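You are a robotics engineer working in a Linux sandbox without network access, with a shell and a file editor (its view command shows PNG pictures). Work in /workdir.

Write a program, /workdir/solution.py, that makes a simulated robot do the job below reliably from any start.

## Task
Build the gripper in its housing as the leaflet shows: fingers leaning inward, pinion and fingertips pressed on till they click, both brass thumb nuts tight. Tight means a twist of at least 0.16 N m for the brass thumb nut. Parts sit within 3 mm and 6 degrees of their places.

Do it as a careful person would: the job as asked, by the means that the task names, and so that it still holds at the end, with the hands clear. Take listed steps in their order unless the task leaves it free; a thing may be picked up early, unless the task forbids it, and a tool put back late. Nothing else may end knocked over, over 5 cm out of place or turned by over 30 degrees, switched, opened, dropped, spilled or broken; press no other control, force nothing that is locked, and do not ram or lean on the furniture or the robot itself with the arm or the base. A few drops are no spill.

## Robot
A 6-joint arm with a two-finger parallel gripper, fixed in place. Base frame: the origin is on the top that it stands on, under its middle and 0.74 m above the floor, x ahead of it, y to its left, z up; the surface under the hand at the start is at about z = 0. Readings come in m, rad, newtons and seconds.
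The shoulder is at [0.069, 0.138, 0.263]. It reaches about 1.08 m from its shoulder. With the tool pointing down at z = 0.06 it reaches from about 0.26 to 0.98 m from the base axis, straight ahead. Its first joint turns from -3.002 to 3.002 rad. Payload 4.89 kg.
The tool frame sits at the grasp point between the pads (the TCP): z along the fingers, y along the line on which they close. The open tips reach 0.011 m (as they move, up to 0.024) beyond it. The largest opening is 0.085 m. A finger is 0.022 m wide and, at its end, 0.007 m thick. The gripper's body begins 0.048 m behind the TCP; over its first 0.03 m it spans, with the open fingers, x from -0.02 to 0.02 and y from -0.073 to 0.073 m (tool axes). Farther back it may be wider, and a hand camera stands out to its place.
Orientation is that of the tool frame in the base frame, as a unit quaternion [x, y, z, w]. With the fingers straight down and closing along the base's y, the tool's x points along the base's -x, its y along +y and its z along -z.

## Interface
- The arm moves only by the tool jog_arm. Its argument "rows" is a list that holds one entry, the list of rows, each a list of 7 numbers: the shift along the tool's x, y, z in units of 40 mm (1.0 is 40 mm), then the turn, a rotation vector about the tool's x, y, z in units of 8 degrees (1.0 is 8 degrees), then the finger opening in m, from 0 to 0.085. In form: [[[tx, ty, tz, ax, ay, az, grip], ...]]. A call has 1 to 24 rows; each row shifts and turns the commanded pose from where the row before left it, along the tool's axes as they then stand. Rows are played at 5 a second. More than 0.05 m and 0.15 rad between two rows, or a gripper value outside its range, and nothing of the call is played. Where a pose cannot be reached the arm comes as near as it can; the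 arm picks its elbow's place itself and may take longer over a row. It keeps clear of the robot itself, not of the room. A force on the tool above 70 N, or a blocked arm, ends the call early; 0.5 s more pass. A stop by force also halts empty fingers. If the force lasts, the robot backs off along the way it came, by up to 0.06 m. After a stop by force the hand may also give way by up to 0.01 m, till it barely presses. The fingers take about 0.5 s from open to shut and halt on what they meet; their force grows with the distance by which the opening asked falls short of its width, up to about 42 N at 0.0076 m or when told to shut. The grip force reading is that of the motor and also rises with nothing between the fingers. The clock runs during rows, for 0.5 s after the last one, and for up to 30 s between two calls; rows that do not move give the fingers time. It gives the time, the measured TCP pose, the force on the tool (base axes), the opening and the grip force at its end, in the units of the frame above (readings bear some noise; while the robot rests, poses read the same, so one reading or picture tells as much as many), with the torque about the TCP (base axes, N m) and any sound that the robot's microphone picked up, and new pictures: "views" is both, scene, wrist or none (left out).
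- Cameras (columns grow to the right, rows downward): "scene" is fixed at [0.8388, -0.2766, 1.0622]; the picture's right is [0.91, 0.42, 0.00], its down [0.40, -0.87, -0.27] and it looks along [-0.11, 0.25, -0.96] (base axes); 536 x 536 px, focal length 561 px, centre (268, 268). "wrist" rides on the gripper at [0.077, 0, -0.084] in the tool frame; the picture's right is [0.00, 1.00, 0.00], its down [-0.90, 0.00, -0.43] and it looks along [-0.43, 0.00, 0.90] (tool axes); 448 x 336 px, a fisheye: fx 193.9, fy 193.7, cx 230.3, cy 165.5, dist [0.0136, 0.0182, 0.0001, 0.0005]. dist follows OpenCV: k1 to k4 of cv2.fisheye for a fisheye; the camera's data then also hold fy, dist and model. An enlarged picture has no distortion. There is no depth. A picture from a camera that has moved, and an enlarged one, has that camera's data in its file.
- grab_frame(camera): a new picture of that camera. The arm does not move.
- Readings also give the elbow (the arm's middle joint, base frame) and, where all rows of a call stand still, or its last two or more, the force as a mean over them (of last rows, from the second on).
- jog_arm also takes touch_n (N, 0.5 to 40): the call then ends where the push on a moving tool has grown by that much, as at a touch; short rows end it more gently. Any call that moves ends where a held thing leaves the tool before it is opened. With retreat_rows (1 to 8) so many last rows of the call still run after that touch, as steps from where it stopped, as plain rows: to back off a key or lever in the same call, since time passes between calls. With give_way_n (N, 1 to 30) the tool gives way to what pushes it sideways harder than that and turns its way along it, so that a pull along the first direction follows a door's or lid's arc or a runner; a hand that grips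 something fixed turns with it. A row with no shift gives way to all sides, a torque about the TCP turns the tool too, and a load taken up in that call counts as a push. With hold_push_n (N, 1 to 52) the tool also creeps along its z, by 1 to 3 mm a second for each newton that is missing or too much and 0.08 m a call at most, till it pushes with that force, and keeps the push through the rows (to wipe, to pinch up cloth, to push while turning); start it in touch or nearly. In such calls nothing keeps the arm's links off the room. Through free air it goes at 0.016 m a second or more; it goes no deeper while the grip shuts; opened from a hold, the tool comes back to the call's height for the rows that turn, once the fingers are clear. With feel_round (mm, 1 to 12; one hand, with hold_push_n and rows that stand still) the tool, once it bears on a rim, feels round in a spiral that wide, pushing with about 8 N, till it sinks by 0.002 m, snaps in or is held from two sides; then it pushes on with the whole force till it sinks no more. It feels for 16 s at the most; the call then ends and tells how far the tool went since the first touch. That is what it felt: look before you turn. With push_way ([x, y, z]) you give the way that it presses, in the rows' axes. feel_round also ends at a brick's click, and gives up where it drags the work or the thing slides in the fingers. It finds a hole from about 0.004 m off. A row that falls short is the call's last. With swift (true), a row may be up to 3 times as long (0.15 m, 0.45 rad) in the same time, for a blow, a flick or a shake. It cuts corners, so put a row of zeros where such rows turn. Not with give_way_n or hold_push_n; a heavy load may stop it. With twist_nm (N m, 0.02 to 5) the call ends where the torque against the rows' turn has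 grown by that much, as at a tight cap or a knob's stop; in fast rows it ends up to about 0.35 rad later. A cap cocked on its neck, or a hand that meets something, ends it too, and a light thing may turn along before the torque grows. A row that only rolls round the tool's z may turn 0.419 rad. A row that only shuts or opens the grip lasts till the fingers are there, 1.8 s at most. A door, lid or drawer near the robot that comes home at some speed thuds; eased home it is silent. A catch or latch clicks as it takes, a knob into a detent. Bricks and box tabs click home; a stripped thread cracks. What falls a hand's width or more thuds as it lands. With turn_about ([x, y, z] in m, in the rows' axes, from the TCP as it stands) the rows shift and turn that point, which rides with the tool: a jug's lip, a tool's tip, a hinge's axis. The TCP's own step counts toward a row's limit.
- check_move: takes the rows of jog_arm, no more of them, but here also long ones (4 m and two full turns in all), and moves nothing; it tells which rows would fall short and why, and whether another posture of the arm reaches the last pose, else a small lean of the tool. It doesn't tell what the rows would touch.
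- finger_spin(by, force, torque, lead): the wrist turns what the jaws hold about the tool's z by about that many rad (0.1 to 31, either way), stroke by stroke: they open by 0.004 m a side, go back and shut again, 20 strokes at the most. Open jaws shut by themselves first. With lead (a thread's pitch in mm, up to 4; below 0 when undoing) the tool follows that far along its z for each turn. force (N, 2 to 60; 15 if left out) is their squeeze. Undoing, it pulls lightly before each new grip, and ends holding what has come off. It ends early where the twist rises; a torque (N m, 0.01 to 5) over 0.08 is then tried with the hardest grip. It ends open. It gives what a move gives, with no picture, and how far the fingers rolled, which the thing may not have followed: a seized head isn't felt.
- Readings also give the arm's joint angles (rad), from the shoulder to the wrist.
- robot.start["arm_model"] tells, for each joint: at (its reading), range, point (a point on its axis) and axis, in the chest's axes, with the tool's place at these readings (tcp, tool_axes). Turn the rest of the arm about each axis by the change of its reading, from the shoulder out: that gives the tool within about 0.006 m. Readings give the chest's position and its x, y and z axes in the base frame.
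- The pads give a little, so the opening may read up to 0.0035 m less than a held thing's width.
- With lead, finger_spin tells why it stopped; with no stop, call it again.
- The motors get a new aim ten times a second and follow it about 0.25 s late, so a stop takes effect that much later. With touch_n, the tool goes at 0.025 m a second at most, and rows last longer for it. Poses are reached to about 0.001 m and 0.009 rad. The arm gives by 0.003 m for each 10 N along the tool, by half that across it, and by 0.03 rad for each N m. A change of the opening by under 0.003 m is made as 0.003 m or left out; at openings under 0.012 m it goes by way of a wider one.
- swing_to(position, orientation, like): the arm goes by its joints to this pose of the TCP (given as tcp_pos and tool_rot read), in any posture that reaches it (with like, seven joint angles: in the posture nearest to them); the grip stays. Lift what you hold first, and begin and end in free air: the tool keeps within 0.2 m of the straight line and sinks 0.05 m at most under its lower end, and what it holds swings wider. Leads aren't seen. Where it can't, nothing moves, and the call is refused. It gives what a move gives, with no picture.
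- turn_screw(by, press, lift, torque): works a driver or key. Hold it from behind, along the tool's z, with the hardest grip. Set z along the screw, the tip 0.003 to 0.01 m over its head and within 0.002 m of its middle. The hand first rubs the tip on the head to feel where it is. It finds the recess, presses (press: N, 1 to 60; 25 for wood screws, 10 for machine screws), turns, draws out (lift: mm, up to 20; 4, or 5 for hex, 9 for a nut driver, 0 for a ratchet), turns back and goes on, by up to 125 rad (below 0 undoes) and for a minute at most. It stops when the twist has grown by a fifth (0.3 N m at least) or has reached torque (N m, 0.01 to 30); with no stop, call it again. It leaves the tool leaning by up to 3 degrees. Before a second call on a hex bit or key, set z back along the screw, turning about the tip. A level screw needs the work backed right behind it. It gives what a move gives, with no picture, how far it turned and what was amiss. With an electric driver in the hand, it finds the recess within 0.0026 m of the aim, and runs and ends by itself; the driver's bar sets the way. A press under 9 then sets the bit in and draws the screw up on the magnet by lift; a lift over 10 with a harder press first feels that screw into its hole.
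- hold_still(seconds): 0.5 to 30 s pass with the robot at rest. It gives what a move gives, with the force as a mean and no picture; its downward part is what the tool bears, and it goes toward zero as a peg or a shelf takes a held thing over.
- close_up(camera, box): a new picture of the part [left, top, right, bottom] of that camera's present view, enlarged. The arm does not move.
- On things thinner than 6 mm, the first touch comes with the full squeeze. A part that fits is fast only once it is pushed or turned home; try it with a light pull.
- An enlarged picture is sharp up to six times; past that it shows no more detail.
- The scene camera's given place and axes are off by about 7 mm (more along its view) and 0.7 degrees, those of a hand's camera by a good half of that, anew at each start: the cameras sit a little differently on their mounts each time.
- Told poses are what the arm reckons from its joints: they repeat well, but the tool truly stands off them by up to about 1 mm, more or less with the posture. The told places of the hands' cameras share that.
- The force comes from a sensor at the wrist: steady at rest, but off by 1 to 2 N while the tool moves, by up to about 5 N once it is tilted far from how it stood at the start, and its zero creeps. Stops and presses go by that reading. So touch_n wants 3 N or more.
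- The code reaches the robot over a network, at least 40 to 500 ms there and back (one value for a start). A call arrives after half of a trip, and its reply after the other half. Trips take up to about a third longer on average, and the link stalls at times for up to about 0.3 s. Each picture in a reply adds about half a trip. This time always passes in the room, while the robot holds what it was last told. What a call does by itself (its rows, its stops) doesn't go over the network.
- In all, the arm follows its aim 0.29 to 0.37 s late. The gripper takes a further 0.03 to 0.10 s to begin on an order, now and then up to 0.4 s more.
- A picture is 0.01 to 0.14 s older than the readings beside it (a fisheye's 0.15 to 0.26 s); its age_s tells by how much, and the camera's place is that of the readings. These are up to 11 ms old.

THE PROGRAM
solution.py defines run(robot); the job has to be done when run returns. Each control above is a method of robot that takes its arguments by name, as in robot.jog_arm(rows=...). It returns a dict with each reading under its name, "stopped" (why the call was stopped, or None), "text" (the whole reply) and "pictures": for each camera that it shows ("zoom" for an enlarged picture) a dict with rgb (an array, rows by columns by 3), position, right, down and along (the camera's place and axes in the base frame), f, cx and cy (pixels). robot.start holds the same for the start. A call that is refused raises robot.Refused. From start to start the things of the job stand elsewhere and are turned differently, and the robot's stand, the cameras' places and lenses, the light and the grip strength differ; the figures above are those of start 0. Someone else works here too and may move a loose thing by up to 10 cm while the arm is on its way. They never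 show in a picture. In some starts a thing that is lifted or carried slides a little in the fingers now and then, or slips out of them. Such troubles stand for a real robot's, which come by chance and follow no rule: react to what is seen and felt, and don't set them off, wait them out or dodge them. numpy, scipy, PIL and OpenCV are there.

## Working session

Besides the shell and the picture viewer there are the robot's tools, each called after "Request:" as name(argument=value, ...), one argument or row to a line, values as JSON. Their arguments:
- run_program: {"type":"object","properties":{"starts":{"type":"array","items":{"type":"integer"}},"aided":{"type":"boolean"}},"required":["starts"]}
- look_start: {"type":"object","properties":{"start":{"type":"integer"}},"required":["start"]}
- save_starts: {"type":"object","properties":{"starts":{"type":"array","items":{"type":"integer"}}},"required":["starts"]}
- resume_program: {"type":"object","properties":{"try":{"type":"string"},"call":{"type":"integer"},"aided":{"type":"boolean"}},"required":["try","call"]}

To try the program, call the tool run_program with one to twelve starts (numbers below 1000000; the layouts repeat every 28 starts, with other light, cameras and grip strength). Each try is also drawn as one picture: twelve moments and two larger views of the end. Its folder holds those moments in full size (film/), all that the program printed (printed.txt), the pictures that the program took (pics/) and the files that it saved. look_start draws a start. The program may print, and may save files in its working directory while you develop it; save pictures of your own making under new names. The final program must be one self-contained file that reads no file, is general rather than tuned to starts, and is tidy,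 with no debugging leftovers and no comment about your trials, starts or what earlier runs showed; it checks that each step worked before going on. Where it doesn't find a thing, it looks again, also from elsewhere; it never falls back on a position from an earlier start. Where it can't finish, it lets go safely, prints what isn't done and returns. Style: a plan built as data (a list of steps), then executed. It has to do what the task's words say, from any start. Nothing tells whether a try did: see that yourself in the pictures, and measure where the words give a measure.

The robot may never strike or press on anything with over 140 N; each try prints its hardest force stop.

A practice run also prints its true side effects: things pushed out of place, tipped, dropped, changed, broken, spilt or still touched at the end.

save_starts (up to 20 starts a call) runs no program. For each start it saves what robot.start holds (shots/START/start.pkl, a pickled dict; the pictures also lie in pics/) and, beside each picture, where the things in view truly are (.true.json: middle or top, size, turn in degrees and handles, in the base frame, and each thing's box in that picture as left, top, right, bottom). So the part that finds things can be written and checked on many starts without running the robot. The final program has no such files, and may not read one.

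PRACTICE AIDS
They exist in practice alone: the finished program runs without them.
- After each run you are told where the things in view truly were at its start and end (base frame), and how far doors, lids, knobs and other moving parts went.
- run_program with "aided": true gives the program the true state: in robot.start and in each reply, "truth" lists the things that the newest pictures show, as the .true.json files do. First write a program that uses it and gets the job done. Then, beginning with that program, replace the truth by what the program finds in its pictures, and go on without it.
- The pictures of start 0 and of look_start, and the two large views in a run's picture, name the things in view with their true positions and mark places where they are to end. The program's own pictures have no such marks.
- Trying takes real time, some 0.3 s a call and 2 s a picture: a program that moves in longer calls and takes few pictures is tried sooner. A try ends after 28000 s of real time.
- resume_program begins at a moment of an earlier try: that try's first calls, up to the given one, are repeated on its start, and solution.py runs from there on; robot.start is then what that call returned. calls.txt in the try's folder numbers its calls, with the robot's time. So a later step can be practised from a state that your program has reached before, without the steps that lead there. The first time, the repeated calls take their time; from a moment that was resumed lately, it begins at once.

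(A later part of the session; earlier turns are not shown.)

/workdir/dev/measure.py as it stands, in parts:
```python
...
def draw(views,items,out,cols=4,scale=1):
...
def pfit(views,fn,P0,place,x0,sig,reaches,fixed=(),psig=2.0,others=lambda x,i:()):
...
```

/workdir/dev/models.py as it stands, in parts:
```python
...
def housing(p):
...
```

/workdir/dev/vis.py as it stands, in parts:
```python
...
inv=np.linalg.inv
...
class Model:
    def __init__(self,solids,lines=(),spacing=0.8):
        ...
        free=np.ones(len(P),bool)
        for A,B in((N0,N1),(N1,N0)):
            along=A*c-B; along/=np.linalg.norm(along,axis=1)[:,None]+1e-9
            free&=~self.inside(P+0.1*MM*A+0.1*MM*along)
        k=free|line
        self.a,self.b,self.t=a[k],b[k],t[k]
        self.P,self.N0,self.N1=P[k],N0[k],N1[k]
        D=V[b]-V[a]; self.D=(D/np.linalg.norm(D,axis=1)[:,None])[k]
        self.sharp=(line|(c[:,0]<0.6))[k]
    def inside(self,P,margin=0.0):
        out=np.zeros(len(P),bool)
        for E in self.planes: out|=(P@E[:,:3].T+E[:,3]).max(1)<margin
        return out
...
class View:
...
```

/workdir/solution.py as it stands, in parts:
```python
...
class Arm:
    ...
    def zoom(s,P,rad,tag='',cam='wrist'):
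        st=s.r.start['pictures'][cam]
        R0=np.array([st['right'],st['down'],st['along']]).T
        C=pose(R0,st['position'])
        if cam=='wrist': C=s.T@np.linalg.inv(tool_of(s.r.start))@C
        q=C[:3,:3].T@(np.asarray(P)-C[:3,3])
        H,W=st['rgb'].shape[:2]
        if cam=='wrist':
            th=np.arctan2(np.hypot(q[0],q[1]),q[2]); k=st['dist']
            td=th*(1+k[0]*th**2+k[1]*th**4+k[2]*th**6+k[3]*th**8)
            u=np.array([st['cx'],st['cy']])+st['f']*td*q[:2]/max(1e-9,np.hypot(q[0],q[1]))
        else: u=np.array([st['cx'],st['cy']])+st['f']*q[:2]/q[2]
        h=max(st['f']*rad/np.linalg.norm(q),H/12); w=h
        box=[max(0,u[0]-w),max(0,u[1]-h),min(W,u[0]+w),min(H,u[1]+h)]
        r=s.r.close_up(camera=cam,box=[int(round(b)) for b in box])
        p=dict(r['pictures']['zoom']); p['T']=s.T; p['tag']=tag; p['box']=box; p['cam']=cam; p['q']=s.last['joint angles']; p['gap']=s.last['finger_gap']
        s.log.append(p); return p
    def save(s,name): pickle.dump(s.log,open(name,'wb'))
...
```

View /workdir/pics/m1.png

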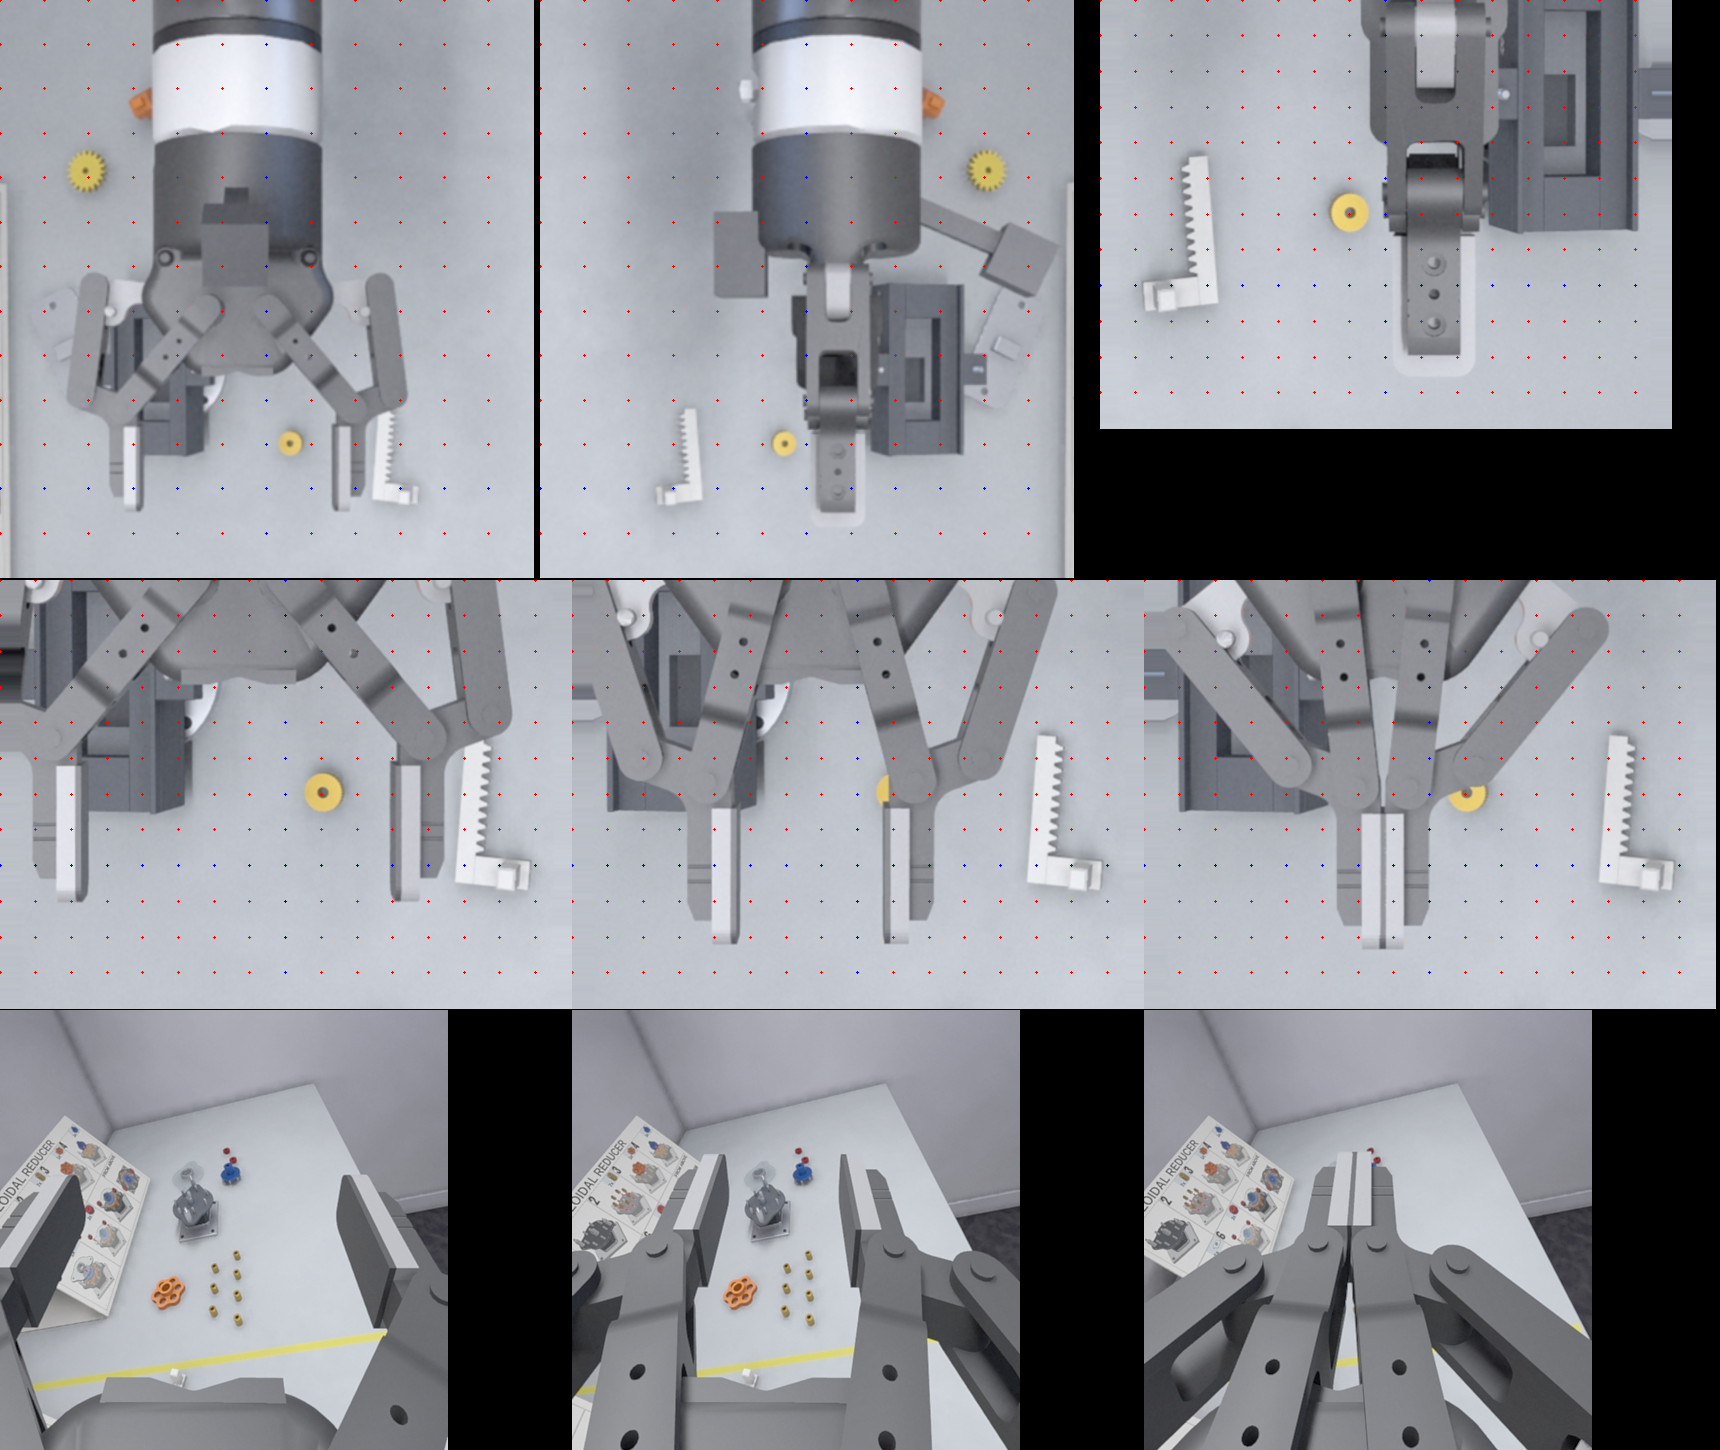

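```bash
cd /workdir
mkdir -p src; cat > src/00_head.py <<'EOF'
"""Builds the rack-and-pinion gripper of the leaflet in its housing.

Every part is known as a shape. The shapes are fitted to the edges in the
pictures: on the table, in the fingers and once put in. The job is a list of
steps (PLAN); each step fetches a part, puts it in and checks the result.
Lengths are in metres, except in the shape tables, which are in millimetres.
"""
from dataclasses import dataclass
from itertools import product

import cv2
import numpy as np
from numpy.linalg import inv, norm
from scipy.spatial import ConvexHull
from scipy.spatial.transform import Rotation

MM = 0.001
DEG = np.pi / 180
EX, EY, EZ = np.eye(3)


class Trouble(Exception):
    """Something did not go as it should."""


# ---------------------------------------------------------------- frames

def frame(shift=(0, 0, 0), turn=(0, 0, 0)):
    """A pose as a 4 x 4 matrix, from a shift and a rotation vector."""
    pose = np.eye(4)
    pose[:3, :3] = cv2.Rodrigues(np.array(turn, float))[0]
    pose[:3, 3] = shift
    return pose


def axes_frame(x, y, z, origin):
    pose = np.eye(4)
    pose[:3] = np.column_stack([x, y, z, origin])
    return pose


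def spin(angle):
    return frame(turn=(0, 0, angle))


def raised(pose, height):
    return frame((0, 0, height)) @ pose


def apply(pose, points):
    return np.asarray(points) @ pose[:3, :3].T + pose[:3, 3]


def turn_of(pose):
    return Rotation.from_matrix(pose[:3, :3]).as_rotvec()


def unit(vector):
    return vector / (norm(vector, axis=-1, keepdims=True) + 1e-12)


def swing(start, end):
    """The shortest rotation vector that takes one direction to another."""
    axis = np.cross(start, end)
    angle = np.arctan2(norm(axis), start @ end)
    return angle * (unit(axis) if norm(axis) > 1e-9 else EY)


def apart(a, b):
    """The distance and the angle between two poses."""
    return norm(a[:3, 3] - b[:3, 3]), norm(turn_of(inv(a) @ b))


def nudged(pose, pivot, change):
    """The pose shifted by change[:3] and turned by change[3:] about the pivot."""
    return frame(pivot + change[:3], change[3:6]) @ frame(-pivot) @ pose


EOF
cat > src/10_shapes.py <<'EOF'
# ---------------------------------------------------------------- shapes

def rect(x0, x1, y0, y1, z):
    return [(x0, y0, z), (x1, y0, z), (x1, y1, z), (x0, y1, z)]


def box(x0, x1, y0, y1, z0, z1):
    return rect(x0, x1, y0, y1, z0) + rect(x0, x1, y0, y1, z1)


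def ring(radius, z, y=0.0, sides=20):
    angles = np.arange(sides) * 2 * np.pi / sides
    return [(radius * np.cos(a), y + radius * np.sin(a), z) for a in angles]


def rod(radius, z0, z1, y=0.0, sides=20):
    return ring(radius, z0, y, sides) + ring(radius, z1, y, sides)


def rounded(corners, radius):
    """The solid that balls of this radius span when set at the corners."""
    ball = unit(np.array([p for p in product((-1, 0, 1), repeat=3) if any(p)], float))
    return (np.array(corners, float)[:, None] + radius * ball).reshape(-1, 3)


def loop(points, normal):
    """Lines round the points, drawn on a face with this normal."""
    return [(a, b, normal) for a, b in zip(points, points[1:] + points[:1])]


def belt(x0, x1, y0, y1, z):
    """Lines round the four sides of a box."""
    sides = zip(loop(rect(x0, x1, y0, y1, z), None), (-EY, EX, EY, -EX))
    return [(a, b, normal) for (a, b, _), normal in sides]


class Shape:
    """A union of convex solids, with lines drawn on it (given in millimetres).

    It keeps points along its edges, to be matched with pictures, and points
    on its skin, to read its colour and to keep the hand clear of it.
    """

    def __init__(self, solids, lines=(), spacing=0.8):
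        hulls = [ConvexHull(np.array(solid, float) * MM) for solid in solids]
        planes = [np.unique(hull.equations.round(7), axis=0) for hull in hulls]
        self.planes = np.vstack(planes)
        self.first_plane = np.cumsum([0] + [len(p) for p in planes[:-1]])
        self.corners = np.vstack([hull.points[hull.vertices] for hull in hulls])
        self.middle = (self.corners.min(0) + self.corners.max(0)) / 2
        self.radius = norm(self.corners - self.middle, axis=1).max()
        self.mass_centre = np.average([hull.points.mean(0) for hull in hulls], 0,
                                      [hull.volume for hull in hulls])
        self._sample_edges(hulls, lines, spacing * MM)
        self._sample_skin(hulls, 4 * spacing * MM)

    def _sample_edges(self, hulls, lines, spacing):
        edges = [(np.array(a) * MM, np.array(b) * MM, n, n) for a, b, n in lines]
        for hull in hulls:
            normals = hull.equations[:, :3]
            for (face, corner), other in np.ndenumerate(hull.neighbors):
                if face < other and normals[face] @ normals[other] < 0.9999:
                    ends = hull.points[np.delete(hull.simplices[face], corner)]
                    edges.append((*ends, normals[face], normals[other]))
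        samples = []
        for a, b, left, right in edges:
            count = round(norm(b - a) / spacing)
            samples += [(a + (b - a) * (i + 0.5) / count, unit(b - a), left, right)
                        for i in range(count)]
        points, along, left, right = np.array(samples, float).transpose(1, 0, 2)
        bend = (left * right).sum(1)
        drawn = bend > 0.9999
        outer = np.ones(len(points), bool)
        for own, other in ((left, right), (right, left)):
            onto_face = unit(own * bend[:, None] - other)
            outer &= self.distance(points + 0.1 * MM * (own + onto_face)) > 0
        keep = outer | drawn
        self.points, self.along = points[keep], along[keep]
        self.left, self.right = left[keep], right[keep]
        self.sharp = (drawn | (bend < 0.75))[keep]

    def _sample_skin(self, hulls, spacing):
        random = np.random.default_rng(0)
        points, normals = [], []
        for hull in hulls:
            faces = hull.points[hull.simplices]
            areas = norm(np.cross(faces[:, 1] - faces[:, 0], faces[:, 2] - faces[:, 0]), axis=1)
            chosen = random.choice(len(faces), int(hull.area / spacing ** 2) + 1, p=areas / areas.sum())
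            weights = random.dirichlet(np.ones(3), len(chosen))
            points.append(np.einsum("nk,nkd->nd", weights, faces[chosen]))
            normals.append(hull.equations[chosen, :3])
        points, normals = np.vstack(points), np.vstack(normals)
        outer = self.distance(points + 0.1 * MM * normals) > 0
        self.skin, self.skin_normals = points[outer], normals[outer]
        outline = np.vstack([self.corners, self.points])
        _, distinct = np.unique(np.round(outline / spacing), axis=0, return_index=True)
        self.cloud = np.vstack([self.skin, outline[distinct]])

    def distance(self, points):
        """How far the points lie outside (a lower bound); below zero inside."""
        heights = points @ self.planes[:, :3].T + self.planes[:, 3]
        return np.maximum.reduceat(heights, self.first_plane, axis=1).min(1)

    def hides(self, eye, points, margin=-0.15 * MM):
        """Whether the shape, grown by the margin, lies between the eye and each point."""
        if not len(points):
            return np.zeros(0, bool)
        rate = (points - eye) @ self.planes[:, :3].T
        rate[abs(rate) < 1e-12] = 1e-12
        crossing = (margin - self.planes[:, :3] @ eye - self.planes[:, 3]) / rate
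        enter = np.maximum.reduceat(np.where(rate < 0, crossing, 0), self.first_plane, axis=1)
        leave = np.minimum.reduceat(np.where(rate > 0, crossing, 1), self.first_plane, axis=1)
        return (np.maximum(enter, 0) < np.minimum(leave, 1)).any(1)

    def edges_seen(self, eye, most=2000):
        """The indices of the edge points that show from this eye (in the shape's frame)."""
        rays = eye - self.points
        left, right = (rays * self.left).sum(1) > 0, (rays * self.right).sum(1) > 0
        facing = np.flatnonzero((left != right) | (left & self.sharp))
        facing = facing[::len(facing) // most + 1]
        return facing[~self.hides(eye, self.points[facing])]

    def skin_seen(self, eye):
        facing = self.skin[(unit(eye - self.skin) * self.skin_normals).sum(1) > 0.2]
        return facing[~self.hides(eye, facing)]


def housing_shape():
    """Origin on the table under the pinion's axis; the servo's pocket lies toward +x."""
    solids = [box(-45.8, -10.3, -10.2, 10.2, 27, 46.2), box(30.2, 45.8, -10.2, 10.2, 27, 46.2),
              box(-10.3, 30.2, -10.2, 10.2, 27, 32)]
    for s in (1, -1):
        solids += [box(-75.4, 75.4, s * 31.6, s * 34.6, 27, 79.5),
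                   box(-75.4, 75.4, s * 16.4, s * 31.6, 27, 69.8),
                   box(s * 45.8, s * 75.4, -16.4, 16.4, 27, 69.8),
                   box(-45.8, 45.8, s * 10.2, s * 16.4, 27, 46.2),
                   box(-13.6, 13.6, s * 34.6, s * 56.5, 62.7, 79.5),
                   rod(3, 79.5, 90, s * 45.9, 12) + ring(2.1, 92, s * 45.9, 12)]
    return Shape(solids, spacing=1.2)


def servo_shape():
    outline = (-9.75, 29.7, -9.7, 9.7)
    solids = [box(*outline, 0.2, 35.6), rod(7.5, 35.6, 37.9), rod(3, 37.9, 42.5) + ring(2.25, 43.9)]
    return Shape(solids, belt(*outline, 10) + belt(*outline, 26.4))


def pinion_shape():
    """Eighteen teeth, with a gap on the x axis and so a tooth on the y axis."""
    flank = ((15.1, 1.75), (18.06, 1.3), (19.75, 0.53))
    tooth = [(x, s * y, z) for x, y in flank for s in (1, -1) for z in (0, 9)]
    teeth = [apply(spin((10 + 20 * i) * DEG), tooth) for i in range(18)]
    return Shape([rod(15.6, 0, 9, sides=36)] + teeth, loop(ring(3.3, 9), EZ) + loop(ring(3.3, 0), -EZ))


def rack_shape():
    """Origin under the post; the toothed bar runs along +x."""
    solids = [box(-7.9, 74.7, -30.8, -20.4, 0, 8.1), box(-7.9, 8, -20.4, 10, 0, 8.1),
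              box(-6, 6, -5, 5, 8.1, 30) + rect(-4.9, 4.9, -3.9, 3.9, 32.1)]
    flank = ((2.27, -20.4), (0.72, -16.15))
    for x in 12.05 + 6.27 * np.arange(10):
        solids.append([(x + s * half, y, z) for half, y in flank for s in (1, -1) for z in (0, 8.1)])
    return Shape(solids)


def cover_shape():
    corner = [(15.7 + 10.1 * np.cos(a), 46.5 + 10.1 * np.sin(a)) for a in np.linspace(0, np.pi / 2, 5)]
    plate = [(i * x, j * y, z) for x, y in corner for i in (1, -1) for j in (1, -1) for z in (0, 5)]
    holes = [line for y in (45.9, -45.9) for z, normal in ((5, EZ), (0, -EZ))
             for line in loop(ring(3.75, z, y), normal)]
    return Shape([plate, box(-12.6, 12.6, -7.8, 7.8, 5, 16.7)], holes)


def nut_shape():
    bore = loop(ring(3.3, 13.1), EZ) + loop(ring(3.3, 0), -EZ)
    return Shape([rod(10.85, 4.1, 13.1, sides=32), rod(7.7, 0, 4.1)], bore)


def finger_shape():
    """Origin at the mouth of the socket; the finger leans toward +x."""
    knee = rect(-8.8, 8.8, -8, 8, 28)
    solids = [rounded(rect(-8.8, 8.8, -8, 8, 1.4) + knee, 1.4),
              rounded(knee + rect(2.9, 16.7, -8, 8, 54.6) + [(16.7, -8, 50), (16.7, 8, 50)], 1.4),
              box(6, 14, -5, 5, 56, 63) + rect(6.8, 13.2, -4.2, 4.2, 63.9)]
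    return Shape(solids, loop(rect(-6.4, 6.4, -5.4, 5.4, 0), -EZ))


def tip_shape():
    """Origin at the mouth of the socket; both x faces are ribbed."""
    ribs = [((s * 8.1, -6.5, z), (s * 8.1, 6.5, z), s * EX) for s in (1, -1) for z in (12.5, 16, 19.5)]
    solids = [box(-7.85, 7.85, -9.3, 9.3, 0, 8.8), rounded(box(-6.1, 6.1, -7.5, 7.5, 10.8, 20.9), 2)]
    return Shape(solids, loop(rect(-4.6, 4.6, -5.5, 5.5, 0), -EZ) + ribs)


EOF
cat > dev/m3.py <<'EOF'
from measure import *
L=pickle.load(open('../runs/005_start8/e2.pkl','rb'))
xh,_=pickle.load(open('h8.pkl','rb')); X=frame(xh[:3],xh[3:6])
old=pickle.load(open('parts8.pkl','rb'))
def finger(p):
    a,b,r=p['a'],p['b'],p['r']
    knee=rect(-a,a,-b,b,p['z1'])
    return [rounded(rect(-a,a,-b,b,r)+knee,r),rounded(knee+rect(p['x0'],p['x1'],-b,b,p['z2'])+[(p['x1'],-b,p['zk']),(p['x1'],b,p['zk'])],r),
      box(p['pd']-p['pa'],p['pd']+p['pa'],-p['pb'],p['pb'],p['z2']+r,p['z3']-p['c'])+rect(p['pd']-p['pa']+p['c2'],p['pd']+p['pa']-p['c2'],-p['pb']+p['c2'],p['pb']-p['c2'],p['z3'])],[]
Pf=dict(a=8.8,b=8,r=1.4,z1=28,x0=2.9,x1=16.7,z2=54.6,zk=47,pd=10,pa=4,pb=5,z3=63.9,c=.9,c2=.8)
Pp=dict(W=25.8,L=56.6,r=10,h=5,kx=12.6,ky=7.8,kz=16.7,sy=45.9,hr=3.75)
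vs=[];its=[]
for name,fn,P0,idx in(('finger',finger,Pf,[15,16,17,18,20]),('plate',plate,Pp,[26,28,29,30])):
    views=[View(L[i]) for i in idx]; n=len(views)
    place=lambda x,i:frame((x[4+2*i],x[5+2*i],0))@inv(views[i].told@X)@frame(x[:3],(0,0,x[3]))
    x0=old[name][0].copy(); x0[2]=.00075
    x,P=pfit(views,fn,P0,place,x0,[.003,.003,.00001,.05]+[.0002]*(2*n),[(10,1),(8,1),(6,1),(6,1),(4,1),(4,1),(3,1),(3,1)],psig=1.0)
    print(x[:3]*1000,P)
    m=Model(*fn(P))
    for i in (1,2,3): vs.append(views[i]); its.append([(m,place(x,i))])
draw(vs,its,'../pics/m1.png',3,1.2)
EOF
cd dev; sed -i 's/c\[:,0\]<0.6/c[:,0]<0.75/' vis.py; python3 m3.py
```

```text
inl 0.76 med 0.4 2180
[758.64 -43.55   0.75] {'a': 8.96, 'b': 8.37, 'r': 1.23, 'z1': 26.02, 'x0': 2.89, 'x1': 17.05, 'z2': 54.67, 'zk': 43.68, 'pd': 10.11, 'pa': 3.98, 'pb': 5.03, 'z3': 64.07, 'c': 0.88, 'c2': 0.99}
inl 0.74 med 0.26 3042
[860.89  10.4    0.75] {'W': 25.76, 'L': 56.57, 'r': 10.08, 'h': 4.75, 'kx': 12.33, 'ky': 7.81, 'kz': 16.53, 'sy': 45.88, 'hr': 3.76}
```

View /workdir/pics/m1.png

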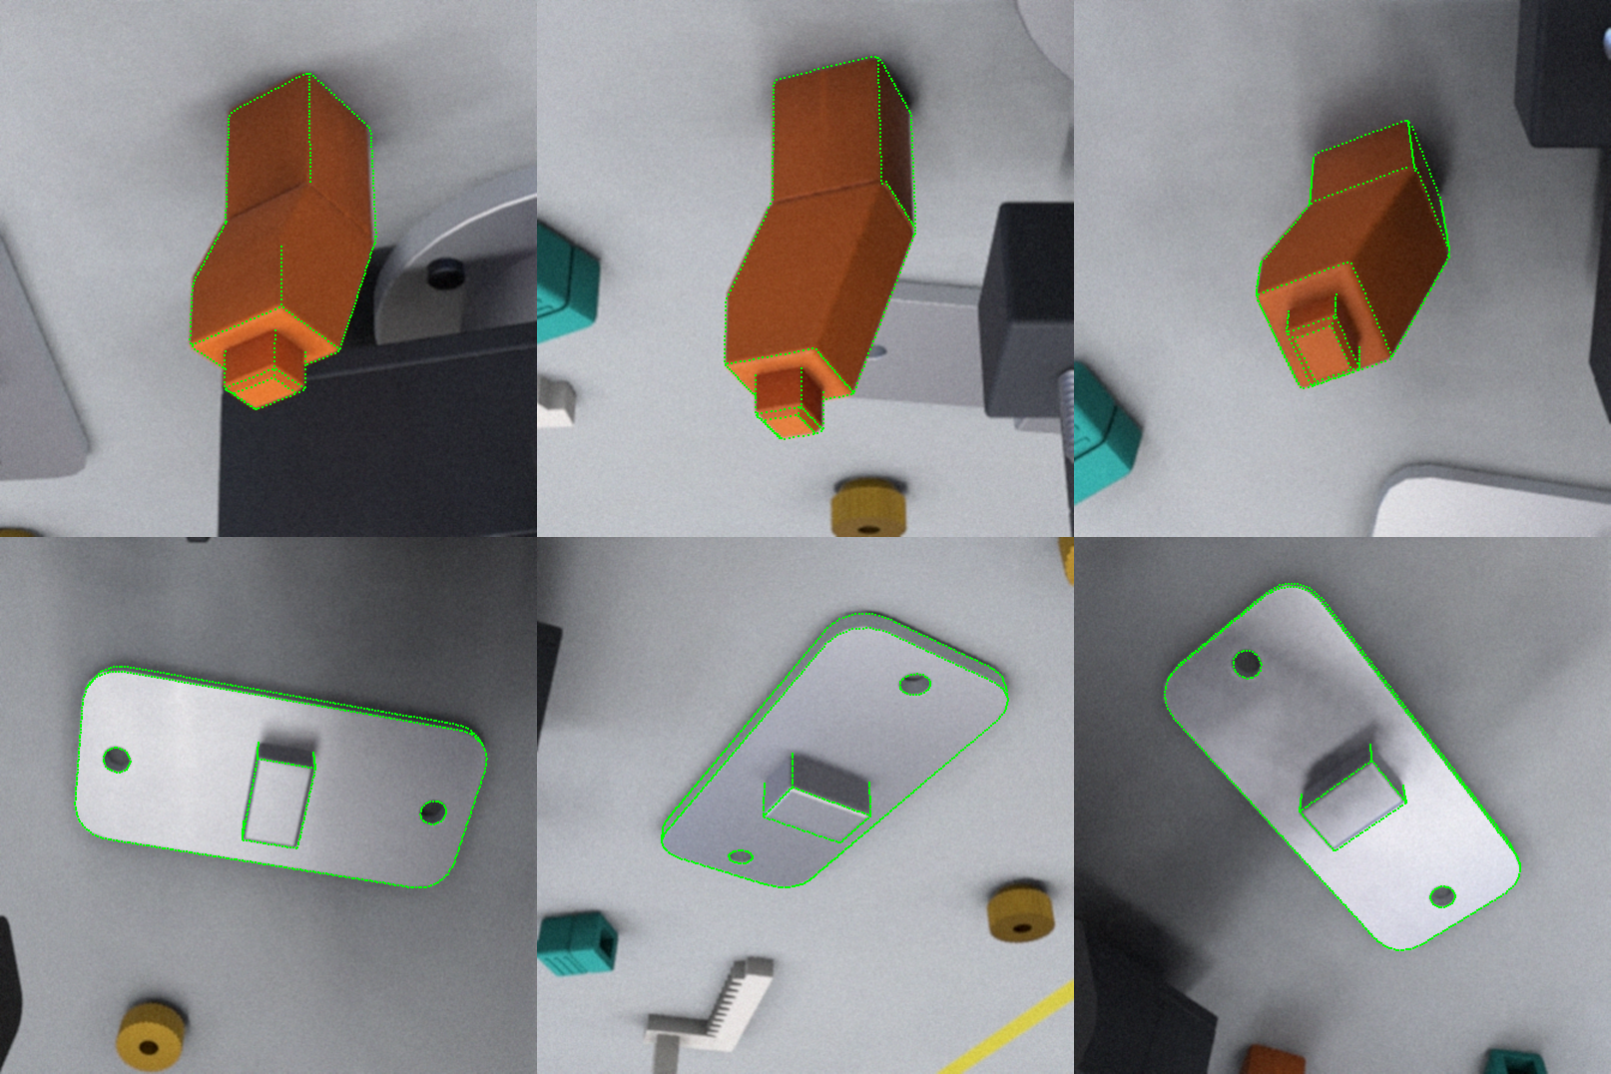

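```bash
cd /workdir; python3 - <<'EOF'
s=open('src/10_shapes.py').read()
a=s.index('    knee = rect(-8.8'); b=s.index('    return Shape(solids, loop(rect(-6.4')
s=s[:a]+'''    knee = rect(-8.95, 8.95, -8.35, 8.35, 26)
    head = rect(2.9, 17.05, -8.35, 8.35, 54.7) + [(17.05, -8.35, 43.7), (17.05, 8.35, 43.7)]
    solids = [rounded(rect(-8.95, 8.95, -8.35, 8.35, 1.2) + knee, 1.2), rounded(knee + head, 1.2),
              box(6, 14, -5, 5, 55.9, 63.1) + rect(7, 13, -4, 4, 64)]
'''+s[b:]
s=s.replace('for z in (0, 5)]','for z in (0, 4.8)]').replace('((5, EZ), (0, -EZ))','((4.8, EZ), (0, -EZ))').replace('box(-12.6, 12.6, -7.8, 7.8, 5, 16.7)','box(-12.5, 12.5, -7.8, 7.8, 4.8, 16.6)')
open('src/10_shapes.py','w').write(s)
EOF
cat > src/20_kinds.py <<'EOF'
@dataclass(eq=False)
class Kind:
    """A kind of part: its shape and colour, and where it can be gripped."""

    name: str
    shape: Shape
    colour: str
    fold: int = 1           # it looks the same this many times in a turn about its z
    grips: tuple = ()       # (centre in mm, closing axis, width in mm)
    flip: float = None      # the height of its middle in mm, if it is the same upside down

    def __post_init__(self):
        self.twins = [spin(2 * np.pi * i / self.fold) for i in range(self.fold)]
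        if self.flip:
            self.twins += [twin @ frame((0, 0, 2 * self.flip * MM), np.pi * EX) for twin in self.twins]
        self.rests = self._rests()

    def _rests(self):
        """The poses in which it can lie on the table, centred on the origin; upright first."""
        hull = ConvexHull(self.shape.corners)
        downs, rests = [], []
        for down in [-EZ, *np.unique(hull.equations[:, :3].round(4), axis=0)]:
            pose = frame(turn=swing(unit(down), -EZ))
            corners = apply(pose, hull.points)
            feet = corners[corners[:, 2] < corners[:, 2].min() + 0.15 * MM, :2]
            base = cv2.convexHull((feet / MM).astype(np.float32))
            weight = apply(pose, self.shape.mass_centre)[:2] / MM
            known = any(twin[:3, :3] @ down @ other > 0.99 for other in downs for twin in self.twins)
            if not known and (not rests or cv2.pointPolygonTest(base, weight.tolist(), True) > 0.4):
                downs.append(down)
                lift = -corners[:, 2].min() if rests else 0
                rests.append(frame((*-apply(pose, self.shape.middle)[:2], lift)) @ pose)
        return rests


HOUSING = Kind("housing", housing_shape(), "dark")
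SERVO = Kind("servo", servo_shape(), "dark", 1, (((10, 0, 29), EX, 40), ((10, 0, 27), EY, 20)))
PINION = Kind("pinion", pinion_shape(), "yellow", 18, (((0, 0, 4.5), EX, 39.2),), flip=4.5)
RACK = Kind("rack", rack_shape(), "grey", 1, (((0, 0, 19), EX, 12), ((0, 0, 19), EY, 10)))
COVER = Kind("cover plate", cover_shape(), "grey", 2, (((0, 0, 11), EY, 16), ((0, 0, 11), EX, 26)))
NUT = Kind("thumb nut", nut_shape(), "yellow", 32, (((0, 0, 8.5), EX, 22),))
FINGER = Kind("finger", finger_shape(), "orange", 1, (((7, 0, 44), EY, 19.2), ((0, 0, 16), EX, 20.4)))
TIP = Kind("fingertip", tip_shape(), "teal", 2, (((0, 0, 14), EY, 19), ((0, 0, 14), EX, 16.4)))
ROLLER = Kind("roller of the next kit", Shape([rod(6.5, 0, 16)], loop(ring(3.3, 16), EZ)), "yellow", 20)


EOF
cat > src/30_vision.py <<'EOF'
# ---------------------------------------------------------------- pictures

def camera_pose(picture):
    pose = axes_frame(picture["right"], picture["down"], picture["along"], picture["position"])
    return frame(pose[:3, 3], turn_of(pose))


class View:
    """An undistorted picture, its camera, and the bodies (shape, pose) that may be in the way."""

    def __init__(self, rgb, camera, focal, centre, blockers=()):
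        self.rgb, self.camera, self.focal = rgb, camera, focal
        self.centre = np.array(centre, float) - 0.5
        self.eye = camera[:3, 3]
        self.blockers = list(blockers)
        self.smooth = cv2.GaussianBlur(rgb.astype(np.float32), (0, 0), 0.8)

    def pixels(self, points):
        local = (points - self.eye) @ self.camera[:3, :3]
        return self.centre + self.focal * local[..., :2] / np.maximum(local[..., 2:], 1e-3)

    def point_at(self, pixel, height):
        """The point at this height that the pixel shows."""
        ray = self.camera[:3, :3] @ [*(pixel - self.centre), self.focal]
        return self.eye + ray * (height - self.eye[2]) / min(ray[2], -1e-3)

    def pixel_size(self, point):
        return (point - self.eye) @ self.camera[:3, 2] / self.focal

    def shows(self, points):
        """Which points are in the picture and not behind a blocker."""
        pixels = self.pixels(points)
        shown = ((pixels > 3) & (pixels < np.array(self.rgb.shape[1::-1]) - 4)).all(1)
        for shape, pose in self.blockers:
            back = inv(pose)
            shown[shown] = ~shape.hides(apply(back, self.eye), apply(back, points[shown]), 0.5 * MM)
        return shown

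    def outline(self, shape, pose, chosen):
        """The pixels of these edge points, and the edges' normals there."""
        pixels = self.pixels(apply(pose, shape.points[chosen]))
        ahead = self.pixels(apply(pose, shape.points[chosen] + 0.1 * MM * shape.along[chosen]))
        return pixels, unit(ahead - pixels)[:, ::-1] * (1, -1)

    def read(self, pixels, image=None):
        pixels = np.asarray(pixels, np.float32).reshape(len(pixels), -1, 2)
        return cv2.remap(self.smooth if image is None else image, pixels, None,
                         cv2.INTER_LINEAR, borderMode=cv2.BORDER_REPLICATE)

    def find_edges(self, pixels, normals, reach):
        """How far along each normal the likeliest edge lies, and a weight for it."""
        steps = np.arange(-np.ceil(reach) - 2, np.ceil(reach) + 3)
        lines = pixels[:, None] + normals[:, None] * steps[:, None]
        along = normals[:, None, ::-1] * (1, -1)
        profile = sum(self.read(lines + along * side) for side in (-1.5, 0, 1.5)) / 3
        slope = norm(profile[:, 2:] - profile[:, :-2], axis=2) / 2
        before, here, after = slope[:, :-2], slope[:, 1:-1], slope[:, 2:]
        steps = steps[2:-2]
        merit = (here >= before) * (here >= after) * np.sqrt(here) * np.exp(-(steps / reach) ** 2)
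        best = np.arange(len(pixels)), merit.argmax(1)
        curve = np.minimum(before[best] - 2 * here[best] + after[best], -1e-6)
        offsets = steps[best[1]] + np.clip((before[best] - after[best]) / (2 * curve), -0.5, 0.5)
        return offsets, (merit[best] > 0) * np.clip((here[best] - 1.5) / 6, 0, 1)

    def grain(self, blur=1.0):
        """The edges' directions as complex numbers of doubled angle, up to 1 in size."""
        dx, dy = (cv2.Sobel(self.smooth, -1, *order, scale=1 / 8) for order in ((1, 0), (0, 1)))
        xx, xy, yy = (cv2.GaussianBlur((a * b).sum(2), (0, 0), blur)
                      for a, b in ((dx, dx), (dx, dy), (dy, dy)))
        return (xx - yy + 2j * xy) / (xx + yy + 4 * np.median(xx + yy) + 25)

    def overhead(self, point, half_width, step):
        """The surroundings of a point, as if the camera looked straight down."""
        size = 2 * int(half_width / step) + 1
        focal = (self.eye[2] - point[2]) / step
        camera = axes_frame(EX, -EY, -EZ, self.eye)
        grid = np.mgrid[:size, :size].transpose(2, 1, 0) - size // 2
        places = point + step * grid @ np.array([EX, -EY])
        blur = 0.4 * step / self.pixel_size(point)
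        rgb = self.read(self.pixels(places), cv2.GaussianBlur(self.rgb, (0, 0), blur))
        return View(rgb, camera, focal, size / 2 - (point - self.eye)[:2] * (1, -1) / step)

    def colour_mask(self, colour):
        hue, depth, light = cv2.cvtColor(self.smooth, cv2.COLOR_RGB2HSV).transpose(2, 0, 1)
        hue = (hue + 20) % 360 - 20
        dark = light < 0.55 * np.percentile(light, 70)
        vivid = (depth > 0.4) & (light > 25)
        return {"orange": vivid & (hue > 9) & (hue < 31),
                "yellow": (depth > 0.3) & (light > 25) & (hue > 31) & (hue < 70),
                "teal": vivid & (hue > 150) & (hue < 195),
                "dark": (dark & (depth < 0.55)) | (vivid & (hue < 9)),
                "grey": (depth < 0.33) & (light > 0.3 * np.percentile(light, 70))}[colour]

    def cover_mask(self, bodies, margin):
        """The pixels that the bodies cover, grown by so many pixels."""
        mask = np.zeros(self.rgb.shape[:2], np.uint8)
        for shape, pose in bodies:
            for solid in shape.solids:
                pixels = np.clip(self.pixels(apply(pose, solid)), -5000, 5000)
                cv2.fillConvexPoly(mask, cv2.convexHull(pixels.round().astype(np.int32)), 1)
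        return cv2.dilate(mask, np.ones((2 * margin + 1,) * 2, np.uint8)) > 0


def edges_in(view, shape, pose):
    chosen = shape.edges_seen(apply(inv(pose), view.eye))
    return chosen[view.shows(apply(pose, shape.points[chosen]))]


def fit_edges(shape, views, place, spread, reach):
    """Find the numbers x for which the shape at place(x, view) lies on the views' edges.

    Each number is expected within its spread of zero; reach is how far off
    the edges may be at first.
    """
    spread = np.array(spread, float)
    x = np.zeros(len(spread))
    for reach in np.geomspace(reach, 0.4 * MM, 8):
        slopes, misses, weights, scales = [], [], [], []
        for view in views:
            pose = place(x * spread, view)
            chosen = edges_in(view, shape, pose)
            if len(chosen) < 10:
                continue
            pixels, normals = view.outline(shape, pose, chosen)
            span = max(2.0, reach / view.pixel_size(apply(pose, shape.middle)))
            miss, weight = view.find_edges(pixels, normals, span)
            moved = [view.pixels(apply(place((x + 0.01 * step) * spread, view), shape.points[chosen]))
                     for step in np.eye(len(x))]
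            slopes.append(((np.array(moved) - pixels) * normals).sum(2).T / 0.01)
            misses.append(miss)
            weights.append(0.2 * weight)
            scales.append(np.full(len(miss), span / 3))
        if not slopes:
            break
        slope, miss, weight, scale = map(np.concatenate, (slopes, misses, weights, scales))
        change = np.zeros(len(x))
        for _ in range(5):
            trusted = slope.T * weight / (1 + ((slope @ change - miss) / scale) ** 2) ** 2
            change = np.linalg.solve(trusted @ slope + np.eye(len(x)), trusted @ miss - x)
        x += change
    return x * spread


def fit_pose(shape, views, pose, spread, reach, axes=np.eye(4)):
    """The pose, refined; the spread holds three shifts and three turns in the given axes."""
    pivot, basis = apply(pose, shape.middle), axes[:3, :3]

    def place(x, _):
        return nudged(pose, pivot, np.r_[basis @ x[:3], basis @ x[3:]])

    return place(fit_edges(shape, views, place, spread, reach), None)


def support(view, kind, pose):
    """How well the picture bears out a part in this pose, from 0 to 1."""
    shape = kind.shape
    facing = shape.edges_seen(apply(inv(pose), view.eye))
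    chosen = facing[view.shows(apply(pose, shape.points[facing]))]
    skin = apply(pose, shape.skin_seen(apply(inv(pose), view.eye)))
    skin = skin[view.shows(skin)]
    if len(chosen) < 20 or not len(skin):
        return 0.0
    pixels, normals = view.outline(shape, pose, chosen)
    slack = max(0.8, 0.3 * MM / view.pixel_size(apply(pose, shape.middle)))
    miss, weight = view.find_edges(pixels, normals, 2 * slack)
    columns, rows = pixels.round().astype(int).T
    grain = view.grain()[rows, columns] * (normals @ (1, -1j)) ** 2
    on_edge = (abs(miss) < slack) & (weight > 0) & (abs(np.angle(grain)) < 50 * DEG)
    columns, rows = view.pixels(skin).round().astype(int).T
    coloured = view.colour_mask(kind.colour)[rows, columns].mean()
    return on_edge.mean() * min(1.0, coloured / 0.7) * min(1.0, len(chosen) / len(facing) / 0.4)


ON_TABLE = (10 * MM, 10 * MM, 0.05 * MM, 1e-5, 1e-5, 10 * DEG)


def match(view, kind, near, radius, rests, tries=4):
    """The best (support, pose) of a part that lies on the table within the radius of a point."""
    shape = kind.shape
    step = np.clip(shape.radius / 25, 0.6 * MM, 1.8 * MM)
    shifts = int(radius / step) + 1
    guesses = []
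    for index, rest in enumerate(rests):
        middle = np.array([near[0], near[1], near[2] + apply(rest, shape.middle)[2]])
        slant = norm(middle - view.eye) / (view.eye[2] - middle[2])
        top = view.overhead(middle, radius + 1.15 * slant * shape.radius + 3 * step, step)
        windows = np.lib.stride_tricks.sliding_window_view(
            top.grain().astype(np.complex64), (2 * shifts + 1,) * 2)
        period = 2 * np.pi / (kind.fold if abs(rest[2, 2]) > 0.99 else 1)
        yaws = np.linspace(0, period, int(period * shape.radius / step / 2.5) + 2)[:-1]
        found = []
        for yaw in yaws:
            pose = frame(near, yaw * EZ) @ rest
            chosen = shape.edges_seen(apply(inv(pose), view.eye), 300)
            pixels, normals = top.outline(shape, pose, chosen)
            columns, rows = np.clip(pixels.round().astype(int) - shifts, 0, len(windows) - 1).T
            wanted = ((normals @ (1, -1j)) ** 2).astype(np.complex64)
            scores = np.tensordot(wanted, windows[rows, columns], 1).real / len(chosen)
            row, column = np.unravel_index(scores.argmax(), scores.shape)
            found.append((scores.max(), frame((step * (column - shifts), step * (shifts - row), 0)) @ pose))
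        guesses += [(score, pose) for i, (score, pose) in enumerate(found)
                    if score >= found[i - 1][0] and score >= found[(i + 1) % len(found)][0]]
    guesses.sort(key=lambda guess: -guess[0])
    poses = [fit_pose(shape, [view], pose, ON_TABLE, 2.5 * step)
             for score, pose in guesses[:tries] if score >= 0.75 * guesses[0][0] - 1e-3]
    return max(((support(view, kind, pose), pose) for pose in poses),
               key=lambda result: result[0], default=(0.0, frame(near)))


def clusters(evidence, width, least, most=12):
    """The pixels round which the evidence is thickest, in windows of this width."""
    evidence = evidence.astype(np.float32)
    width = max(3, int(width))
    for _ in range(most):
        density = cv2.blur(evidence, (width, width), borderType=cv2.BORDER_CONSTANT)
        if density.max() < least:
            return
        row, column = np.unravel_index(density.argmax(), density.shape)
        top, left = max(0, row - width // 2), max(0, column - width // 2)
        window = evidence[top:row + width // 2 + 1, left:column + width // 2 + 1]
        yield np.argwhere(window).mean(0)[::-1] + (left, top)
        window[:] = 0


def find_housing(view):
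    """The best (support, pose) of the housing among the dark things on a light ground."""
    width = 0.11 / view.pixel_size(view.point_at(view.centre, 0))
    light = view.smooth.max(2)
    ground = cv2.morphologyEx(light, cv2.MORPH_CLOSE, np.ones((int(width),) * 2, np.uint8))
    spots = (view.point_at(pixel, 0.06) * (1, 1, 0) for pixel in clusters(light < 0.65 * ground, width, 0.3, 6))
    return max((match(view, HOUSING, spot, 0.04, HOUSING.rests[:1]) for spot in spots),
               key=lambda result: result[0], default=(0.0, None))


EOF
python3 - <<'EOF'
s=open('/workdir/src/10_shapes.py').read()
s=s.replace("        self.corners = np.vstack([hull.points[hull.vertices] for hull in hulls])\n","        self.solids = [hull.points[hull.vertices] for hull in hulls]\n        self.corners = np.vstack(self.solids)\n")
open('/workdir/src/10_shapes.py','w').write(s)
EOF
cat > build.sh <<'EOF'
#!/bin/bash
cd /workdir; cat src/[0-9]*.py > dev/sol.py
if [ -n "$1" ]; then cat dev/sol.py "$@" > solution.py; else cp dev/sol.py solution.py; fi
EOF
chmod +x build.sh; ./build.sh
cat > dev/dbg.py <<'EOF'
import pickle, numpy as np, cv2, json, time, sys
from PIL import Image
from sol import *
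np.set_printoptions(precision=2,suppress=True,linewidth=170)
def overlay(view,items,scale=1,text=''):
    im=cv2.resize(view.rgb,None,fx=scale,fy=scale,interpolation=cv2.INTER_CUBIC).copy()
    for sh,pose in items:
        for u in view.pixels(apply(pose,sh.points[edges_in(view,sh,pose)])):
            x,y=np.round((u+.5)*scale-.5).astype(int); im[y:y+1,x:x+1]=(0,255,0)
    cv2.putText(im,text,(3,14),0,0.45,(255,0,0),1)
    return im
def sheet(tiles,out,cols,size=None):
    size=size or tiles[0].shape[0]
    tiles=[cv2.resize(t,(size,size),interpolation=cv2.INTER_AREA) if t.shape[:2]!=(size,size) else t for t in tiles]
    while len(tiles)%cols: tiles.append(tiles[0]*0)
    Image.fromarray(np.vstack([np.hstack(tiles[i:i+cols]) for i in range(0,len(tiles),cols)])).save(out)
EOF
cat > dev/t1.py <<'EOF'
from dbg import *
for k in (SERVO,PINION,RACK,COVER,NUT,FINGER,TIP): print(k.name,len(k.shape.points),len(k.shape.cloud),len(k.shape.planes),[r[2,:3].round(2).tolist() for r in k.rests])
out={}
for i in range(28):
    s=pickle.load(open(f'../shots/{i}/start.pkl','rb')); p=s['pictures']['scene']
    v=View(p['rgb'],camera_pose(p),p['f'],(p['cx'],p['cy']))
    t=time.time(); q,H=find_housing(v); dt=time.time()-t
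    q2=support(v,HOUSING,H@spin(np.pi))
    tr={}
    for c in('scene','wrist'):
        for x in json.load(open(f'../shots/{i}/pics/000_{c}.true.json'))['things']: tr[x['name'],tuple(x['centre'])]=x
    rel=[(k[0][:4],apply(inv(H),k[1])[:2].round(3).tolist(),round(x['yaw']-turn_of(H)[2]/DEG)) for k,x in tr.items() if k[0]=='leaflet']
    P=np.array([apply(inv(H),k[1])[:2] for k in tr if k[0] not in('leaflet','roller','lobed disc')])
    print(i,'%.2f %.2f %.1fs'%(q,q2,dt),H[:2,3].round(3).tolist(),round(turn_of(H)[2]/DEG),rel,P.min(0),P.max(0),'base',apply(inv(H),[0.06,0,0])[:2])
    out[i]=H
pickle.dump(out,open('H28.pkl','wb'))
EOF
cd dev; time python3 t1.py
```

```text
servo 1080 805 70 [[0.0, 0.0, 1.0], [1.0, 0.0, 0.0], [0.0, 1.0, 0.0], [0.0, -1.0, 0.0], [-0.29, 0.0, -0.96], [-1.0, 0.0, 0.0]]
pinion 1570 649 182 [[0.0, 0.0, 1.0], [1.0, 0.0, 0.0], [0.98, 0.17, 0.0]]
rack 1254 920 82 [[0.0, 0.0, 1.0], [1.0, 0.0, -0.09], [0.0, 0.67, -0.75], [-0.38, -0.89, -0.24]]
cover plate 1140 1656 28 [[0.0, 0.0, 1.0], [1.0, 0.0, 0.0], [0.0, 1.0, 0.0], [-0.0, 0.0, -1.0]]
thumb nut 744 296 56 [[0.0, 0.0, 1.0], [1.0, 0.1, 0.0], [0.79, 0.08, 0.61], [-0.0, 0.0, -1.0]]
finger 1915 719 175 [[0.0, 0.0, 1.0], [0.92, 0.0, -0.38], [0.0, 1.0, 0.0], [0.0, -1.0, 0.0], [-0.98, 0.0, 0.19]]
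fingertip 1052 363 84 [[0.0, 0.0, 1.0], [1.0, 0.0, 0.0], [0.0, 1.0, 0.0], [-0.0, 0.0, -1.0]]
0 0.68 0.65 2.8s [0.761, -0.025] 1 [] [-0.29 -0.24] [0.3  0.13] base [-0.7   0.04]
1 0.65 0.62 2.6s [0.66, -0.339] -44 [] [-0.29 -0.24] [0.28 0.12] base [-0.67 -0.17]
2 0.69 0.67 3.2s [0.663, 0.325] -135 [('leaf', [0.629, 0.255], 0)] [-0.23 -0.24] [0.3  0.12] base [ 0.66 -0.2 ]
3 0.54 0.51 2.7s [0.751, -0.123] 0 [] [-0.18 -0.26] [0.3  0.15] base [-0.69  0.12]
4 0.66 0.64 3.0s [0.653, -0.416] -45 [] [-0.28 -0.16] [0.25 0.13] base [-0.71 -0.13]
5 0.65 0.61 3.2s [0.713, 0.129] -1 [] [-0.25 -0.25] [0.37 0.03] base [-0.65 -0.14]
6 0.67 0.65 2.8s [0.228, -0.714] -90 [] [-0.29 -0.15] [0.26 0.12] base [-0.71 -0.17]
7 0.61 0.57 1.9s [0.675, -0.391] -45 [('leaf', [0.035, 0.247], 0)] [-0.24 -0.23] [0.27 0.09] base [-0.71 -0.16]
8 0.66 0.64 2.7s [0.718, 0.034] -1 [] [-0.14 -0.22] [0.23 0.1 ] base [-0.66 -0.04]
9 0.66 0.64 3.6s [0.586, -0.418] -45 [] [-0.27 -0.12] [0.3  0.15] base [-0.67 -0.07]
10 0.67 0.64 3.2s [0.659, -0.337] -45 [] [-0.26 -0.2 ] [0.27 0.11] base [-0.66 -0.19]
11 0.68 0.65 2.2s [0.592, -0.482] -45 [('leaf', [-0.051, 0.261], -1)] [-0.26 -0.29] [0.34 0.11] base [-0.72 -0.03]
12 0.68 0.66 3.0s [0.75, -0.128] 0 [] [-0.3 -0.2] [0.2  0.22] base [-0.69  0.13]
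13 0.66 0.62 2.4s [0.447, -0.567] -44 [('leaf', [-0.042, 0.273], 6)] [-0.19 -0.13] [0.27 0.12] base [-0.67  0.13]
14 0.70 0.68 2.4s [0.667, -0.337] -45 [] [-0.27 -0.17] [0.29 0.13] base [-0.67 -0.18]
15 0.67 0.64 2.9s [0.671, -0.418] -45 [] [-0.27 -0.28] [0.23 0.11] base [-0.73 -0.14]
16 0.68 0.65 2.5s [0.274, 0.635] -90 [('leaf', [0.044, 0.282], 2)] [-0.3  -0.18] [0.24 0.08] base [ 0.64 -0.21]
17 0.70 0.67 2.9s [0.654, 0.332] -135 [] [-0.22 -0.13] [0.3  0.18] base [ 0.66 -0.18]
18 0.70 0.68 2.8s [0.713, -0.348] -45 [('leaf', [-0.041, 0.291], -1)] [-0.31 -0.25] [0.29 0.16] base [-0.71 -0.21]
19 0.64 0.62 2.7s [0.674, -0.358] -45 [] [-0.25 -0.19] [0.3  0.09] base [-0.69 -0.18]
20 0.65 0.63 3.1s [0.744, -0.339] -45 [('leaf', [-0.046, 0.258], -1)] [-0.35 -0.26] [0.28 0.12] base [-0.72 -0.25]
21 0.68 0.65 3.0s [0.226, 0.695] -89 [] [-0.09 -0.25] [0.32 0.14] base [ 0.69 -0.17]
22 0.66 0.63 2.3s [0.521, -0.546] -44 [('leaf', [0.024, 0.242], -2)] [-0.24 -0.24] [0.3  0.09] base [-0.71  0.07]
23 0.65 0.62 3.6s [0.702, -0.157] 0 [] [-0.25 -0.26] [0.31 0.16] base [-0.64  0.16]
24 0.68 0.65 3.6s [0.76, 0.066] 0 [] [-0.18 -0.23] [0.28 0.1 ] base [-0.7  -0.06]
25 0.66 0.63 3.5s [0.595, -0.409] -46 [('leaf', [-0.077, 0.272], -4)] [-0.21 -0.15] [0.32 0.13] base [-0.67 -0.1 ]
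26 0.68 0.67 3.2s [0.225, 0.69] -90 [('leaf', [-0.001, 0.262], -7)] [-0.21 -0.15] [0.29 0.15] base [ 0.69 -0.16]
27 0.67 0.65 2.9s [0.811, 0.23] 0 [] [-0.21 -0.28] [0.26 0.14] base [-0.75 -0.23]
real	1m23.292s
user	2m41.023s
sys	0m2.892s
```

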